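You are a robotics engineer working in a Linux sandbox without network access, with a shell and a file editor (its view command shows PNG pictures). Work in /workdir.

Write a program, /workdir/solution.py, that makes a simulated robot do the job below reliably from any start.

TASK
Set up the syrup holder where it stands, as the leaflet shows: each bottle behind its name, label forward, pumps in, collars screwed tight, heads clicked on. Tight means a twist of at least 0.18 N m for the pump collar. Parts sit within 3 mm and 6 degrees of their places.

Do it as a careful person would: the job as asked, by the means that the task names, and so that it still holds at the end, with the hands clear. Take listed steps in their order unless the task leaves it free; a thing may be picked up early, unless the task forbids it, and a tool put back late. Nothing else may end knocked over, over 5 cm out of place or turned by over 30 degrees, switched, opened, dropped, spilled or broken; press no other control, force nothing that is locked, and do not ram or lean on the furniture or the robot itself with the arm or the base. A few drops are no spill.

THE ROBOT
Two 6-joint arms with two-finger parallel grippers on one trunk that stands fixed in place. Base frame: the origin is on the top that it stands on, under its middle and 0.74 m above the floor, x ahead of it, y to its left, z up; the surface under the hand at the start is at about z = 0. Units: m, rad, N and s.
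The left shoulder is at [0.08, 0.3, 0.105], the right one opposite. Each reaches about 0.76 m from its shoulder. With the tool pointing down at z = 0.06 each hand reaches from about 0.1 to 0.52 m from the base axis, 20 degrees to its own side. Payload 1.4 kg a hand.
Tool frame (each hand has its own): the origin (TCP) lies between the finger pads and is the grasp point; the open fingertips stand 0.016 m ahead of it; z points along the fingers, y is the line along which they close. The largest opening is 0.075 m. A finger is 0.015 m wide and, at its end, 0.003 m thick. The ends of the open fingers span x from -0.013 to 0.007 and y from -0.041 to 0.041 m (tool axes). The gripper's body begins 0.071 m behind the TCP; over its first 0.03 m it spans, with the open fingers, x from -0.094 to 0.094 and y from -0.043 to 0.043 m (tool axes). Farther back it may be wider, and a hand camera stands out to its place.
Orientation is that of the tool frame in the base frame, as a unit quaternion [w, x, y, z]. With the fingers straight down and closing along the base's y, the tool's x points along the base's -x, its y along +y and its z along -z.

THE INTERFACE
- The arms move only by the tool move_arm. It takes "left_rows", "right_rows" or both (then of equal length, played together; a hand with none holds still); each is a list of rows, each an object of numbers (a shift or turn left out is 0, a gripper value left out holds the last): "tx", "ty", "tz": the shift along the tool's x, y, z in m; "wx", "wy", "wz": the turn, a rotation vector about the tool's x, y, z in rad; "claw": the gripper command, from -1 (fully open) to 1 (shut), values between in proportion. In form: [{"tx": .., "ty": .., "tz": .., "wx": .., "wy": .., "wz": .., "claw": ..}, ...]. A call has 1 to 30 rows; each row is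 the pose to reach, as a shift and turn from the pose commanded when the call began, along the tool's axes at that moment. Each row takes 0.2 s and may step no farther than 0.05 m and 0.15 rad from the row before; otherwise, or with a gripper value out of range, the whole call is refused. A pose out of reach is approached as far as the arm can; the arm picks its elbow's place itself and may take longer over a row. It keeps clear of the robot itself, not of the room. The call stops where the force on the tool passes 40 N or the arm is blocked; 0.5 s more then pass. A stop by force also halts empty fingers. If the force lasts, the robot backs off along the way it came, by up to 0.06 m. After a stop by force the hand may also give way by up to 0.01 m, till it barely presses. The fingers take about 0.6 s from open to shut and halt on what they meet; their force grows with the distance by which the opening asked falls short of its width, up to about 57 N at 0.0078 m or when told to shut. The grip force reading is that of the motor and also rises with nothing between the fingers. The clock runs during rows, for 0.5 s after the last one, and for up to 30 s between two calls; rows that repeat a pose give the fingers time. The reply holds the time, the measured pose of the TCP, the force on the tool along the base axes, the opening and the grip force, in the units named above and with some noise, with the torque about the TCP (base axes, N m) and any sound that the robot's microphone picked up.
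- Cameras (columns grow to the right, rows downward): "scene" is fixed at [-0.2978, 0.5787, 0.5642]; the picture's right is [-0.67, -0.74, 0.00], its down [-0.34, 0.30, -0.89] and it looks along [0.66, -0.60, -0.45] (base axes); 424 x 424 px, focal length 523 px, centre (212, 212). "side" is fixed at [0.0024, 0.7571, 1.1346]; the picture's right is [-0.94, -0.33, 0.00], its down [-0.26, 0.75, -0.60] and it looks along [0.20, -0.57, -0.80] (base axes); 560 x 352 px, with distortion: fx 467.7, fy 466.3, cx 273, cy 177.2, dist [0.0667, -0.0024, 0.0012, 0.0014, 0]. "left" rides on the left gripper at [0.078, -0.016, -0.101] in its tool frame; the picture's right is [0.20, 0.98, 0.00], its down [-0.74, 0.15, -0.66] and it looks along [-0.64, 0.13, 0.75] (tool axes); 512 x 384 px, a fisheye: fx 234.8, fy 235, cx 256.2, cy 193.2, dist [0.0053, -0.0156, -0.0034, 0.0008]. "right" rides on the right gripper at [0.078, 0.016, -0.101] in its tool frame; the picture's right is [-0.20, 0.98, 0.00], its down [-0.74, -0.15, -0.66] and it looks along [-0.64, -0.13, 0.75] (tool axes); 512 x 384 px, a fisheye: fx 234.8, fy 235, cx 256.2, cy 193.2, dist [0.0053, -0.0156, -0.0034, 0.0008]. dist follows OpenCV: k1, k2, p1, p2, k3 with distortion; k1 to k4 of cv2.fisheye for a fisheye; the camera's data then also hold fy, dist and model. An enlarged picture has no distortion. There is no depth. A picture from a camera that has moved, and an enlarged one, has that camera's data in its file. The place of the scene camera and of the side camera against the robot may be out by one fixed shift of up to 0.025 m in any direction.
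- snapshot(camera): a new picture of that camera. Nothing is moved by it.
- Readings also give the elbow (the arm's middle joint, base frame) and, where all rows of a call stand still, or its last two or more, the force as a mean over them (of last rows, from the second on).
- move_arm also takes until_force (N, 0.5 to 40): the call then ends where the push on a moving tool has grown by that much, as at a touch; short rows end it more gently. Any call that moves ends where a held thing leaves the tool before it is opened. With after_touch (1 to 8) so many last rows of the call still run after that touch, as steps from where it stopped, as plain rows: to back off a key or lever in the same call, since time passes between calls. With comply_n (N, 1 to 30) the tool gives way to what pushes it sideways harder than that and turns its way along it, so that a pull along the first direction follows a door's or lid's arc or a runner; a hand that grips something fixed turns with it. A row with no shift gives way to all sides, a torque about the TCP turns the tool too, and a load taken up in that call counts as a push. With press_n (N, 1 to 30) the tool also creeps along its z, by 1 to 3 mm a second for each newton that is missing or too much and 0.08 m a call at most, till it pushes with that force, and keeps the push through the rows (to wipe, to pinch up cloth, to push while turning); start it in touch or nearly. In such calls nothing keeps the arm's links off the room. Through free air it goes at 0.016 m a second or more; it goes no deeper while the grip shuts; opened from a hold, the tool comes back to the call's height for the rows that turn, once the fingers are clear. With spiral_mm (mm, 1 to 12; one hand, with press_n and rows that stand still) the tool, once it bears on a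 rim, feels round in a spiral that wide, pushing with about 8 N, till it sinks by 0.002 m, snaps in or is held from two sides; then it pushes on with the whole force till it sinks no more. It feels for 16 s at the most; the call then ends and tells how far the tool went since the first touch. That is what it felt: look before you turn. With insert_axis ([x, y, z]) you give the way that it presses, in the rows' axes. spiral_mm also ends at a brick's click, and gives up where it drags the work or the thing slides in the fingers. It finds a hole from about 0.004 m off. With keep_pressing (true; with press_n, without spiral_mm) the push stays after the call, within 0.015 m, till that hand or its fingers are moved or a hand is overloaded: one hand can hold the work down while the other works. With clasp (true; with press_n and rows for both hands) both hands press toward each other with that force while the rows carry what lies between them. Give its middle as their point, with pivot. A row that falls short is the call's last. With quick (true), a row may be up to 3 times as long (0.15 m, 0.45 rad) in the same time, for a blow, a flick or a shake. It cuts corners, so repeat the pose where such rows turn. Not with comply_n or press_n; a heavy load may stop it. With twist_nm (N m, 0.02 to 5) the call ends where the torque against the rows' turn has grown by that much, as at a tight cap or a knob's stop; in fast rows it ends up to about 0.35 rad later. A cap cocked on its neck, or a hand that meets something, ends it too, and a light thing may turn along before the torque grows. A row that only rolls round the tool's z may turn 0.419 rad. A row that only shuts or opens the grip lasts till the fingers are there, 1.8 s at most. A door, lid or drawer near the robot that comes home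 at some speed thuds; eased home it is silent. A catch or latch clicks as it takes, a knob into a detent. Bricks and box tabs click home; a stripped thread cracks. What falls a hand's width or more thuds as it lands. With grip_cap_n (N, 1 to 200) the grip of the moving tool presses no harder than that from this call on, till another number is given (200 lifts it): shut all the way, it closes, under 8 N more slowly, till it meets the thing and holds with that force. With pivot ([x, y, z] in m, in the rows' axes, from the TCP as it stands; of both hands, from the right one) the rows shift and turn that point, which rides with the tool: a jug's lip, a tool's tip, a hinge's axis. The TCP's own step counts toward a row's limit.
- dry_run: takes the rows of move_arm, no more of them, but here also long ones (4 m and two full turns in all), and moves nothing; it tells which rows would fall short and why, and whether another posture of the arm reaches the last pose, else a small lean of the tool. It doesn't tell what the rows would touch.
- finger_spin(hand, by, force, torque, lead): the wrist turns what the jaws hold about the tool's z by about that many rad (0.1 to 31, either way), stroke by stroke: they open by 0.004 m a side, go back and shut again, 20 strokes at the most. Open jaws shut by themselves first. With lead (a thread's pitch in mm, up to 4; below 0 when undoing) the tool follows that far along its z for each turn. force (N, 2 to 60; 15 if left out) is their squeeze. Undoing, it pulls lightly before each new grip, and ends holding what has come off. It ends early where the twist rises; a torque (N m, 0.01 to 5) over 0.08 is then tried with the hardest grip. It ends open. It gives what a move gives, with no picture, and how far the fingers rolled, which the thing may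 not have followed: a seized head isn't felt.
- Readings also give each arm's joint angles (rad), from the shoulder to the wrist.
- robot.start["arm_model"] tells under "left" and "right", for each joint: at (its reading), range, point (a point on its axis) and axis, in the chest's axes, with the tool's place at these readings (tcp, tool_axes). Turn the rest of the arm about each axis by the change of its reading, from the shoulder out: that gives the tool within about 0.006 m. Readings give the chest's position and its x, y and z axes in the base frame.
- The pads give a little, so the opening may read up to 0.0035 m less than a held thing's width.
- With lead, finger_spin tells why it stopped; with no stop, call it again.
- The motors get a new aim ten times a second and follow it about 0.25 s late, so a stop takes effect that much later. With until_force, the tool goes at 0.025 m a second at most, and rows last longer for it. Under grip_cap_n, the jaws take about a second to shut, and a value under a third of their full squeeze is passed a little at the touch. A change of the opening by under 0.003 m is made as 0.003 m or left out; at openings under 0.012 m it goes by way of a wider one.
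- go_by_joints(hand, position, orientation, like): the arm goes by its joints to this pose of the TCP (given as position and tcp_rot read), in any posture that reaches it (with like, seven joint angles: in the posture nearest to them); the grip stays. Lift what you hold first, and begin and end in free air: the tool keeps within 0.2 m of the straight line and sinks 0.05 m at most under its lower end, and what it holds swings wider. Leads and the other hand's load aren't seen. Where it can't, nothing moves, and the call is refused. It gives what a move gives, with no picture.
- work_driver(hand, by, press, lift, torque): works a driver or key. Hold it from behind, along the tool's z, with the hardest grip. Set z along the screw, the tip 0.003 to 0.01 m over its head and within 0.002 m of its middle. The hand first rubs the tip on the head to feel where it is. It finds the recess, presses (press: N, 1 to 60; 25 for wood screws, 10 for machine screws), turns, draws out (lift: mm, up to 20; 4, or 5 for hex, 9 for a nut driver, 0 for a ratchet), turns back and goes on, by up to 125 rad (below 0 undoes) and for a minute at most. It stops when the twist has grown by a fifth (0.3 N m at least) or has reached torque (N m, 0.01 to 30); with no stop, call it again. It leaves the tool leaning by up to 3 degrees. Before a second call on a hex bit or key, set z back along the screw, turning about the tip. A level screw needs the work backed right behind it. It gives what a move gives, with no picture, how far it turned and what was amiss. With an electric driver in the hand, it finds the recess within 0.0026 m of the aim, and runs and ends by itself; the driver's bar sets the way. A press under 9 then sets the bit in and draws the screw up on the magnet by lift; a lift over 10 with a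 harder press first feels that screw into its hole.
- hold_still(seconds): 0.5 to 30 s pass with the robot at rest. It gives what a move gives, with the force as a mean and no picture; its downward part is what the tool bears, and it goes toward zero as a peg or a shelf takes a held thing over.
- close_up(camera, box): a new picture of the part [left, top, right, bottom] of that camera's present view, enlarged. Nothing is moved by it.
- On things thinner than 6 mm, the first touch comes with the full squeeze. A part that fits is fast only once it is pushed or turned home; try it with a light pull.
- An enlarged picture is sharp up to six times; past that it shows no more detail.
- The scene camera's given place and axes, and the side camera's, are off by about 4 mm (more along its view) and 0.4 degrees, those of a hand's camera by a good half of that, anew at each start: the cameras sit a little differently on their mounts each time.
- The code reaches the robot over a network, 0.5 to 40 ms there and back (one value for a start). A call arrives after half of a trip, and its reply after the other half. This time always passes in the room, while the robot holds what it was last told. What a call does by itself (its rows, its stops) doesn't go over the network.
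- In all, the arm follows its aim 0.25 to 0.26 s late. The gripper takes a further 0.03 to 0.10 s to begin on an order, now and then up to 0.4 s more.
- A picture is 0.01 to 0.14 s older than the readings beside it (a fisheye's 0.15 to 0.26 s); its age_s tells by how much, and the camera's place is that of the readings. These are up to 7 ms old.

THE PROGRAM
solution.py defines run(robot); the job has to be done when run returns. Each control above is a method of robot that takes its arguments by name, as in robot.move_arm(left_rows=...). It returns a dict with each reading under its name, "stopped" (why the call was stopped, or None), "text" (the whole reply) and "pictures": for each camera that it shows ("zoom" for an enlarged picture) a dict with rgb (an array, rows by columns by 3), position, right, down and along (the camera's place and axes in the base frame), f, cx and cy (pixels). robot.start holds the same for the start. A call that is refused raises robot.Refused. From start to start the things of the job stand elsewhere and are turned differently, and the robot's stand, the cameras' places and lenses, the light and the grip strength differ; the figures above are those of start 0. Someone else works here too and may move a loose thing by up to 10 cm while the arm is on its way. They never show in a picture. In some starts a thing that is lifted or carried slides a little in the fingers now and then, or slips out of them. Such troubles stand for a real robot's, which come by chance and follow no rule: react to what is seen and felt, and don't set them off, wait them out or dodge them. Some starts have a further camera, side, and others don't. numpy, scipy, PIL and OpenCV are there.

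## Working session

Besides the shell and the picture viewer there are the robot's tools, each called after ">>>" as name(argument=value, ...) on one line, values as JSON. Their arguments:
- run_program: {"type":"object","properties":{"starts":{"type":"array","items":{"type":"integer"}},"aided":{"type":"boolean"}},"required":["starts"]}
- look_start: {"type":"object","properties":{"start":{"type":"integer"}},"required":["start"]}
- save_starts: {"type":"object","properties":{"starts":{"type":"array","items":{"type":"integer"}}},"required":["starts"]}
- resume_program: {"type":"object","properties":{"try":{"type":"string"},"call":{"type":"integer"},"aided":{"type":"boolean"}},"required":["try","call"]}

Start 0 reads:
t: 0.0
left_position: [0.3976, 0.2965, 0.1097]
left_tcp_rot: [-0.011, 0.0, 1.0, -0.003]
left_contact_force: [0.7, -0.4, -0.3]
left_torque: [-0.01, -0.04, -0.02]
left_gripper_width: 0.0751
left_grip_force: 0.0
left_joint angles: [0.007, 0.45, 0.0, 1.337, 1.377, 1.566, 0.007]
left_elbow: [0.1951, 0.2989, 0.3431]
right_position: [0.3969, -0.297, 0.1185]
right_tcp_rot: [-0.019, 0.002, 1.0, 0.001]
right_contact_force: [0.4, -0.3, 0.5]
right_torque: [0.02, 0.0, -0.01]
right_gripper_width: 0.0751
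right_grip_force: 0.1
right_joint angles: [0.007, 0.466, 0.0, 1.281, 1.433, 1.567, 0.01]
right_elbow: [0.1991, -0.299, 0.3412]
chest position: [0.0, 0.0001, 0.1049]
chest axes: [[1.0, 0.0, 0.0], [0.0, 1.0, 0.0], [0.0, 0.0, 1.0]]
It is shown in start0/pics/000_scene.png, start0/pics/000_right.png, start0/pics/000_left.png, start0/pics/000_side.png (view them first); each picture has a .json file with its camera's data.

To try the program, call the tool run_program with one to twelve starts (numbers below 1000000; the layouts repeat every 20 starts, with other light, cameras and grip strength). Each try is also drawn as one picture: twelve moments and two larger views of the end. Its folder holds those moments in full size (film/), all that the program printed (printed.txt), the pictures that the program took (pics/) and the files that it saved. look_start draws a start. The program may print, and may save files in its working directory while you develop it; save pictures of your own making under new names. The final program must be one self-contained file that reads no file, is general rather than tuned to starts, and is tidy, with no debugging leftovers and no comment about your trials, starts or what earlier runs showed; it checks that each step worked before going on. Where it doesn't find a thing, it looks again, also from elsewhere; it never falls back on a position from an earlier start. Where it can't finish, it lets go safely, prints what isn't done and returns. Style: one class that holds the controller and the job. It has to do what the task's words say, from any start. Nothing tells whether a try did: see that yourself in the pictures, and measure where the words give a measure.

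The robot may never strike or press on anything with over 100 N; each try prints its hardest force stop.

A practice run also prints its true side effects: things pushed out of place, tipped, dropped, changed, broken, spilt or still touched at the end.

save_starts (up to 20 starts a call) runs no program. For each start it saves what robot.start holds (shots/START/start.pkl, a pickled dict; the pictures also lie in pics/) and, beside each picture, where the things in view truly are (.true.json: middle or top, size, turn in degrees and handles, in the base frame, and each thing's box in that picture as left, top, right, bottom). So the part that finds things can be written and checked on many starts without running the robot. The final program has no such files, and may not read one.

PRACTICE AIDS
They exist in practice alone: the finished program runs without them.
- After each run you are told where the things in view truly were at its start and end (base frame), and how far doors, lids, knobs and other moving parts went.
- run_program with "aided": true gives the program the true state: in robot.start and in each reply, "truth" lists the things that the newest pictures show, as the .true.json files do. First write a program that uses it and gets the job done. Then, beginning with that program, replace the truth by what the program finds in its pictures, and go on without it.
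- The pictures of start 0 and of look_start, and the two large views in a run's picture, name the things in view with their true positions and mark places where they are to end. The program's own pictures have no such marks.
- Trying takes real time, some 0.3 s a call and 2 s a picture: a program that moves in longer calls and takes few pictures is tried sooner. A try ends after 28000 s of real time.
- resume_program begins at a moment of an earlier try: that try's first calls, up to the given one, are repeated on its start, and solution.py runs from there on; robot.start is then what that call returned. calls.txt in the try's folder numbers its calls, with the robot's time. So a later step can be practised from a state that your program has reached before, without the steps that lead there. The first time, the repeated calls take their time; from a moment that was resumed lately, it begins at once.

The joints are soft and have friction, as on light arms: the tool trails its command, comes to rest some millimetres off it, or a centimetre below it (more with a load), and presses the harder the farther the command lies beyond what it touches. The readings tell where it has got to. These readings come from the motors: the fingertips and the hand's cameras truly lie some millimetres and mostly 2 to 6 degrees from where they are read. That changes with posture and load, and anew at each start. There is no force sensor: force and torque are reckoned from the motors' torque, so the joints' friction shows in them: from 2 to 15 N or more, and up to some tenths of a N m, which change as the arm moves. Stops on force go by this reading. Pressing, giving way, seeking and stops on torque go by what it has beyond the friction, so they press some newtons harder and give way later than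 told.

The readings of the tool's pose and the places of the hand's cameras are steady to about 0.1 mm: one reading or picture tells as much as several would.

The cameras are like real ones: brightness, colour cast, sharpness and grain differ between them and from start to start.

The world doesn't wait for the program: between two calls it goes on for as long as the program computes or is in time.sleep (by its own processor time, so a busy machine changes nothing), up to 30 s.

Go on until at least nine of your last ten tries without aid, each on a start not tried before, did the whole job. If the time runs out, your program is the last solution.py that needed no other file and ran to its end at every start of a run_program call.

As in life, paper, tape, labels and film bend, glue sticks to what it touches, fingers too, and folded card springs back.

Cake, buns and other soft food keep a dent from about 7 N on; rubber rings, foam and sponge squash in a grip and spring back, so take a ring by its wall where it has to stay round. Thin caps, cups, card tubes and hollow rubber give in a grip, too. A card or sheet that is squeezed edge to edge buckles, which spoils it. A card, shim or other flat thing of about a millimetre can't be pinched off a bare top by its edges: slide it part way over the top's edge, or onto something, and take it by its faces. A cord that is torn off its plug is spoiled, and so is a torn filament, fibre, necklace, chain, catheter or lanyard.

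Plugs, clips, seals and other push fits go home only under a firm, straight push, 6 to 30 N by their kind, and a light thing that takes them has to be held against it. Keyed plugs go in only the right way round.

```bash
cd /workdir; ls -laR . | head -50; cat start0/pics/*.json; nproc; free -g; python3 -c "import cv2, scipy, numpy, sys; print(cv2.__version__, scipy.__version__, numpy.__version__, sys.version)"; pip list 2>/dev/null
```

```text
.:
total 16
drwxr-xr-x  4 agent agent 4096 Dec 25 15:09 .
drwxr-xr-x 22 root  root  4096 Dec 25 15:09 ..
drwxr-xr-x  2 agent agent 4096 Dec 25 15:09 pics
drwxr-xr-x  3 agent agent 4096 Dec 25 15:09 start0

./pics:
total 8
drwxr-xr-x 2 agent agent 4096 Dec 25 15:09 .
drwxr-xr-x 4 agent agent 4096 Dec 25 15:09 ..

./start0:
total 12
drwxr-xr-x 3 agent agent 4096 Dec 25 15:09 .
drwxr-xr-x 4 agent agent 4096 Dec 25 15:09 ..
drwxr-xr-x 2 agent agent 4096 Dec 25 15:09 pics

./start0/pics:
total 1044
drwxr-xr-x 2 agent agent   4096 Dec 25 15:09 .
drwxr-xr-x 3 agent agent   4096 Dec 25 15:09 ..
-rw-r--r-- 1 agent agent    275 Jan  1  1970 000_left.json
-rw-r--r-- 1 agent agent 219753 Jan  1  1970 000_left.png
-rw-r--r-- 1 agent agent    275 Jan  1  1970 000_right.json
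-rw-r--r-- 1 agent agent 258680 Jan  1  1970 000_right.png
-rw-r--r-- 1 agent agent    198 Jan  1  1970 000_scene.json
-rw-r--r-- 1 agent agent 278191 Jan  1  1970 000_scene.png
-rw-r--r-- 1 agent agent    275 Jan  1  1970 000_side.json
-rw-r--r-- 1 agent agent 280908 Jan  1  1970 000_side.png
{"position": [0.3216, 0.2805, 0.2137], "right": [-0.2029, 0.9792, 0.0008], "down": [0.7529, 0.1555, 0.6396], "along": [0.6262, 0.1304, -0.7688], "f": 234.8, "cx": 256.2, "cy": 193.2, "fy": 235.0, "dist": [0.0053, -0.0156, -0.0034, 0.0008], "model": "fisheye", "age_s": 0.205}{"position": [0.323, -0.281, 0.2219], "right": [0.2066, 0.9784, -0.0046], "down": [0.7631, -0.1582, 0.6267], "along": [0.6125, -0.133, -0.7793], "f": 234.8, "cx": 256.2, "cy": 193.2, "fy": 235.0, "dist": [0.0053, -0.0156, -0.0034, 0.0008], "model": "fisheye", "age_s": 0.189}{"position": [-0.2978, 0.5787, 0.5642], "right": [-0.6715, -0.741, 0.0], "down": [-0.3365, 0.305, -0.8909], "along": [0.6601, -0.5983, -0.4542], "f": 523.0, "cx": 212.0, "cy": 212.0, "age_s": 0.092}{"position": [0.0024, 0.7571, 1.1346], "right": [-0.9438, -0.3305, 0.0], "down": [-0.2634, 0.7523, -0.6038], "along": [0.1995, -0.5699, -0.7971], "f": 467.7, "cx": 273.0, "cy": 177.2, "fy": 466.3, "dist": [0.0667, -0.0024, 0.0012, 0.0014, 0], "model": "radial", "age_s": 0.1}2
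               total        used        free      shared  buff/cache   available
Mem:               3           0           3           0           0           3
Swap:              0           0           0
4.12.0 1.16.1 2.3.5 3.13.15 (main, Aug  5 2026, 12:25:43) [GCC 15.3.0]
```

View /workdir/start0/pics/000_scene.png

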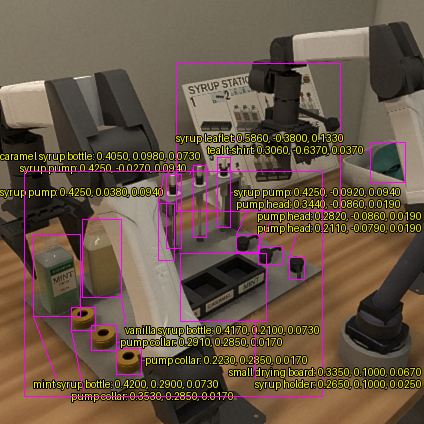

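View /workdir/start0/pics/000_side.png

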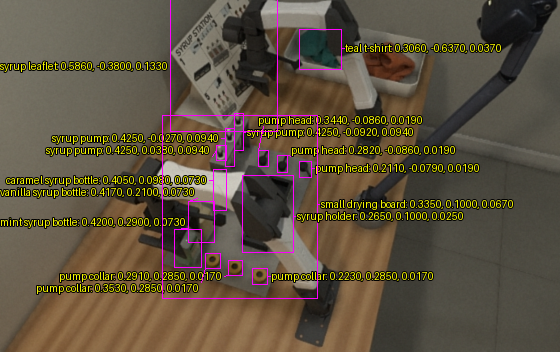

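View /workdir/start0/pics/000_left.png

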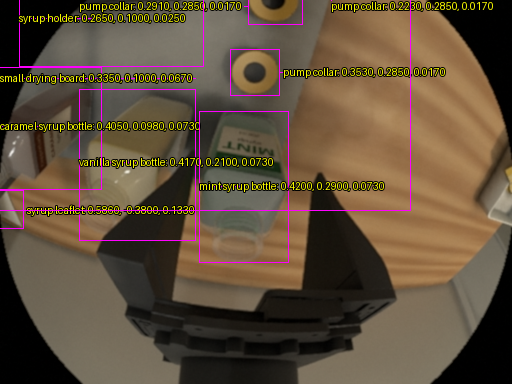

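View /workdir/start0/pics/000_right.png

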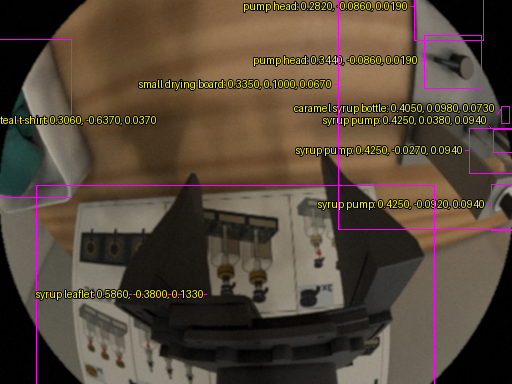

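>>> save_starts(starts=[0,1,2,3,4,5,6,7,8,9,10,11,12,13,14,15,16,17,18,19])

```text
shots/0: start.pkl, pics/000_scene.true.json, pics/000_right.true.json, pics/000_left.true.json, pics/000_side.true.json
shots/1: start.pkl, pics/000_scene.true.json, pics/000_right.true.json, pics/000_left.true.json, pics/000_side.true.json
shots/2: start.pkl, pics/000_scene.true.json, pics/000_right.true.json, pics/000_left.true.json, pics/000_side.true.json
shots/3: start.pkl, pics/000_scene.true.json, pics/000_right.true.json, pics/000_left.true.json, pics/000_side.true.json
shots/4: start.pkl, pics/000_scene.true.json, pics/000_right.true.json, pics/000_left.true.json, pics/000_side.true.json
shots/5: start.pkl, pics/000_scene.true.json, pics/000_right.true.json, pics/000_left.true.json, pics/000_side.true.json
shots/6: start.pkl, pics/000_scene.true.json, pics/000_right.true.json, pics/000_left.true.json, pics/000_side.true.json
shots/7: start.pkl, pics/000_scene.true.json, pics/000_right.true.json, pics/000_left.true.json, pics/000_side.true.json
shots/8: start.pkl, pics/000_scene.true.json, pics/000_right.true.json, pics/000_left.true.json, pics/000_side.true.json
shots/9: start.pkl, pics/000_scene.true.json, pics/000_right.true.json, pics/000_left.true.json, pics/000_side.true.json
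shots/10: start.pkl, pics/000_scene.true.json, pics/000_right.true.json, pics/000_left.true.json, pics/000_side.true.json
shots/11: start.pkl, pics/000_scene.true.json, pics/000_right.true.json, pics/000_left.true.json, pics/000_side.true.json
shots/12: start.pkl, pics/000_scene.true.json, pics/000_right.true.json, pics/000_left.true.json, pics/000_side.true.json
shots/13: start.pkl, pics/000_scene.true.json, pics/000_right.true.json, pics/000_left.true.json, pics/000_side.true.json
shots/14: start.pkl, pics/000_scene.true.json, pics/000_right.true.json, pics/000_left.true.json, pics/000_side.true.json
shots/15: start.pkl, pics/000_scene.true.json, pics/000_right.true.json, pics/000_left.true.json, pics/000_side.true.json
shots/16: start.pkl, pics/000_scene.true.json, pics/000_right.true.json, pics/000_left.true.json, pics/000_side.true.json
shots/17: start.pkl, pics/000_scene.true.json, pics/000_right.true.json, pics/000_left.true.json, pics/000_side.true.json
shots/18: start.pkl, pics/000_scene.true.json, pics/000_right.true.json, pics/000_left.true.json, pics/000_side.true.json
shots/19: start.pkl, pics/000_scene.true.json, pics/000_right.true.json, pics/000_left.true.json, pics/000_side.true.json
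```

>>> look_start(start=1)

```text
t: 0.0
left_position: [0.3972, 0.2967, 0.1275]
left_tcp_rot: [-0.002, 0.0, 1.0, -0.003]
left_contact_force: [0.6, -0.1, 0.3]
left_torque: [0.05, 0.02, 0.0]
left_gripper_width: 0.075
left_grip_force: 0.2
left_joint angles: [0.005, 0.435, 0.0, 1.285, 1.426, 1.564, 0.005]
left_elbow: [0.191, 0.2989, 0.3451]
right_position: [0.3974, -0.2964, 0.1183]
right_tcp_rot: [-0.018, 0.0, 1.0, 0.003]
right_contact_force: [-0.6, 0.2, 0.1]
right_torque: [0.03, 0.0, 0.0]
right_gripper_width: 0.075
right_grip_force: 0.2
right_joint angles: [0.007, 0.464, 0.0, 1.285, 1.429, 1.566, 0.007]
right_elbow: [0.198, -0.2992, 0.341]
chest position: [-0.0, -0.0, 0.1051]
chest axes: [[1.0, 0.0, 0.0], [0.0, 1.0, 0.0], [0.0, 0.0, 1.0]]
pictures: runs/002_start1/pics/000_scene.png, runs/002_start1/pics/000_right.png, runs/002_start1/pics/000_left.png, runs/002_start1/pics/000_side.png
```

```bash
cd /workdir; cat shots/0/pics/000_scene.true.json; echo; python3 -c "
import pickle
s=pickle.load(open('shots/0/start.pkl','rb'))
for k,v in s.items():
    if k=='pictures':
        for c,p in v.items(): print(c,{a:(b if a!='rgb' else b.shape) for a,b in p.items()})
    else: print(k,repr(v))
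"
```

```text
{"time_s": 0.0, "things": [{"name": "vanilla syrup bottle", "centre": [0.417, 0.21, 0.073], "size": [0.052, 0.052, 0.13], "yaw": 83.0, "tilt": 0, "foot_top_z": [0.008, 0.138], "box": [82, 219, 121, 297]}, {"name": "syrup pump", "centre": [0.425, 0.038, 0.094], "size": [0.027, 0.027, 0.162], "yaw": -90.0, "tilt": 0, "foot_top_z": [0.013, 0.175], "box": [166, 174, 181, 248]}, {"name": "caramel syrup bottle", "centre": [0.405, 0.098, 0.073], "size": [0.052, 0.052, 0.13], "yaw": 169.0, "tilt": 0, "foot_top_z": [0.008, 0.138], "box": [158, 203, 174, 260]}, {"name": "syrup pump", "centre": [0.425, -0.027, 0.094], "size": [0.027, 0.027, 0.162], "yaw": -90.0, "tilt": 0, "foot_top_z": [0.013, 0.175], "box": [193, 165, 206, 237]}, {"name": "mint syrup bottle", "centre": [0.42, 0.29, 0.073], "size": [0.052, 0.052, 0.13], "yaw": -90.0, "tilt": 0, "foot_top_z": [0.008, 0.138], "box": [33, 234, 80, 316]}, {"name": "syrup pump", "centre": [0.425, -0.092, 0.094], "size": [0.027, 0.027, 0.162], "yaw": -90.0, "tilt": 0, "foot_top_z": [0.013, 0.175], "box": [217, 157, 230, 227]}, {"name": "pump collar", "centre": [0.223, 0.285, 0.017], "size": [0.037, 0.037, 0.018], "yaw": 90.0, "tilt": 0, "foot_top_z": [0.008, 0.026], "box": [116, 348, 141, 374]}, {"name": "pump head", "centre": [0.211, -0.079, 0.019], "size": [0.028, 0.059, 0.022], "yaw": -134.0, "tilt": 0, "foot_top_z": [0.008, 0.03], "box": [289, 257, 304, 279]}, {"name": "pump collar", "centre": [0.291, 0.285, 0.017], "size": [0.037, 0.037, 0.018], "yaw": 90.0, "tilt": 0, "foot_top_z": [0.008, 0.026], "box": [91, 325, 116, 350]}, {"name": "pump head", "centre": [0.282, -0.086, 0.019], "size": [0.028, 0.059, 0.022], "yaw": 0.0, "tilt": 0, "foot_top_z": [0.008, 0.03], "box": [258, 246, 282, 264]}, {"name": "pump collar",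 "centre": [0.353, 0.285, 0.017], "size": [0.037, 0.037, 0.018], "yaw": 90.0, "tilt": 0, "foot_top_z": [0.008, 0.026], "box": [71, 307, 95, 330]}, {"name": "pump head", "centre": [0.344, -0.086, 0.019], "size": [0.028, 0.059, 0.022], "yaw": 0.0, "tilt": 0, "foot_top_z": [0.008, 0.03], "box": [236, 234, 259, 252]}, {"name": "syrup leaflet", "centre": [0.586, -0.38, 0.133], "size": [0.42, 0.193, 0.265], "yaw": -94.0, "tilt": 0, "foot_top_z": [0.0, 0.265], "box": [176, 63, 340, 211]}, {"name": "small drying board", "centre": [0.335, 0.1, 0.067], "size": [0.46, 0.29, 0.134], "yaw": -90.0, "tilt": 0, "foot_top_z": [0.0, 0.134], "box": [24, 171, 322, 396]}, {"name": "syrup holder", "centre": [0.265, 0.1, 0.025], "size": [0.226, 0.072, 0.034], "yaw": -90.0, "tilt": 0, "foot_top_z": [0.008, 0.042], "box": [180, 253, 266, 321]}, {"name": "teal t-shirt", "centre": [0.306, -0.637, 0.037], "corners": [[0.203, -0.627, 0.006], [0.266, -0.725, 0.007], [0.407, -0.642, 0.042], [0.269, -0.536, 0.014]], "top_z": 0.11, "own_corners": [[0.29, -0.655, 0.005], [0.299, -0.604, 0.006], [0.27, -0.549, 0.005], [0.356, -0.682, 0.005]], "lies_open": 0.18, "neck": [0.303, -0.609, 0.068], "box": [370, 142, 405, 182]}]}
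stopped None
text 't: 0.0\nleft_position: [0.3976, 0.2965, 0.1097]\nleft_tcp_rot: [-0.011, 0.0, 1.0, -0.003]\nleft_contact_force: [0.7, -0.4, -0.3]\nleft_torque: [-0.01, -0.04, -0.02]\nleft_gripper_width: 0.0751\nleft_grip_force: 0.0\nleft_joint angles: [0.007, 0.45, 0.0, 1.337, 1.377, 1.566, 0.007]\nleft_elbow: [0.1951, 0.2989, 0.3431]\nright_position: [0.3969, -0.297, 0.1185]\nright_tcp_rot: [-0.019, 0.002, 1.0, 0.001]\nright_contact_force: [0.4, -0.3, 0.5]\nright_torque: [0.02, 0.0, -0.01]\nright_gripper_width: 0.0751\nright_grip_force: 0.1\nright_joint angles: [0.007, 0.466, 0.0, 1.281, 1.433, 1.567, 0.01]\nright_elbow: [0.1991, -0.299, 0.3412]\nchest position: [0.0, 0.0001, 0.1049]\nchest axes: [[1.0, 0.0, 0.0], [0.0, 1.0, 0.0], [0.0, 0.0, 1.0]]'
t 0.0
left_position [0.3976, 0.2965, 0.1097]
left_tcp_rot [-0.011, 0.0, 1.0, -0.003]
left_contact_force [0.7, -0.4, -0.3]
left_torque [-0.01, -0.04, -0.02]
left_gripper_width 0.0751
left_grip_force 0.0
left_joint angles [0.007, 0.45, 0.0, 1.337, 1.377, 1.566, 0.007]
left_elbow [0.1951, 0.2989, 0.3431]
right_position [0.3969, -0.297, 0.1185]
right_tcp_rot [-0.019, 0.002, 1.0, 0.001]
right_contact_force [0.4, -0.3, 0.5]
right_torque [0.02, 0.0, -0.01]
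right_gripper_width 0.0751
right_grip_force 0.1
right_joint angles [0.007, 0.466, 0.0, 1.281, 1.433, 1.567, 0.01]
right_elbow [0.1991, -0.299, 0.3412]
chest position [0.0, 0.0001, 0.1049]
chest axes [[1.0, 0.0, 0.0], [0.0, 1.0, 0.0], [0.0, 0.0, 1.0]]
scene {'position': array([-0.2978,  0.5787,  0.5642]), 'right': array([-0.6715, -0.741 ,  0.    ]), 'down': array([-0.3365,  0.305 , -0.8909]), 'along': array([ 0.6601, -0.5983, -0.4542]), 'f': 523.0, 'cx': 212.0, 'cy': 212.0, 'age_s': 0.092, 'rgb': (424, 424, 3)}
right {'position': array([ 0.323 , -0.281 ,  0.2219]), 'right': array([ 0.2066,  0.9784, -0.0046]), 'down': array([ 0.7631, -0.1582,  0.6267]), 'along': array([ 0.6125, -0.133 , -0.7793]), 'f': 234.8, 'cx': 256.2, 'cy': 193.2, 'fy': 235.0, 'dist': array([ 0.0053, -0.0156, -0.0034,  0.0008]), 'model': 'fisheye', 'age_s': 0.189, 'rgb': (384, 512, 3)}
left {'position': array([0.3216, 0.2805, 0.2137]), 'right': array([-2.029e-01,  9.792e-01,  8.000e-04]), 'down': array([0.7529, 0.1555, 0.6396]), 'along': array([ 0.6262,  0.1304, -0.7688]), 'f': 234.8, 'cx': 256.2, 'cy': 193.2, 'fy': 235.0, 'dist': array([ 0.0053, -0.0156, -0.0034,  0.0008]), 'model': 'fisheye', 'age_s': 0.205, 'rgb': (384, 512, 3)}
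side {'position': array([0.0024, 0.7571, 1.1346]), 'right': array([-0.9438, -0.3305,  0.    ]), 'down': array([-0.2634,  0.7523, -0.6038]), 'along': array([ 0.1995, -0.5699, -0.7971]), 'f': 467.7, 'cx': 273.0, 'cy': 177.2, 'fy': 466.3, 'dist': array([ 0.0667, -0.0024,  0.0012,  0.0014,  0.    ]), 'model': 'radial', 'age_s': 0.1, 'rgb': (352, 560, 3)}
arm_model {'left': {'at': [0.00716, 0.4496, 0.0, 1.33675, 1.37759, 1.56608, 0.00646], 'range': [[-2.58309, 3.01942], [-1.53589, 2.05949], [0.0, 0.0], [0.03491, 3.05433], [-1.53589, 1.53589], [0.03491, 3.10669], [-2.05949, 2.05949]], 'point': [[0.06, 0.3, -0.0409], [0.08, 0.2998, 0.0], [0.08, 0.2998, 0.0], [0.1948, 0.299, 0.2378], [0.4469, 0.2972, 0.244], [0.4847, 0.2969, 0.1691], [0.4445, 0.2971, 0.1347]], 'axis': [[0.0, 0.0, -1.0], [0.0072, 1.0, 0.0], [0.0, 0.0, 0.0], [0.0072, 1.0, 0.0], [0.0072, 1.0, 0.0], [0.9997, -0.0072, -0.0224], [0.0225, 0.0046, 0.9997]], 'slides': [False, False, False, False, False, False, False], 'tcp': [0.3975, 0.2965, 0.0047], 'tool_axes': [[-0.9998, 0.0007, 0.0225], [0.0006, 1.0, -0.0046], [-0.0225, -0.0046, -0.9997]]}, 'right': {'at': [0.00646, 0.46583, 0.0, 1.28194, 1.43292, 1.56783, 0.01047], 'range': [[-2.58309, 3.01942], [-1.53589, 2.05949], [0.0, 0.0], [0.03491, 3.05433], [-1.53589, 1.53589], [0.03491, 3.10669], [-2.05949, 2.05949]], 'point': [[0.06, -0.3, -0.0409], [0.08, -0.2998, 0.0], [0.08, -0.2998, 0.0], [0.1986, -0.2991, 0.2359], [0.4503, -0.2975, 0.2518], [0.4869, -0.2973, 0.1763], [0.446, -0.2974, 0.1426]], 'axis': [[0.0, 0.0, 1.0], [-0.0064, 1.0, 0.0], [0.0, 0.0, 0.0], [-0.0064, 1.0, 0.0], [-0.0064, 1.0, 0.0], [-0.9992, -0.0064, 0.0392], [-0.0392, 0.0027, -0.9992]], 'slides': [False, False, False, False, False, False, False], 'tcp': [0.3969, -0.2969, 0.0134], 'tool_axes': [[-0.9992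, 0.004, 0.0392], [0.0041, 1.0, 0.0025], [-0.0392, 0.0027, -0.9992]]}}
```

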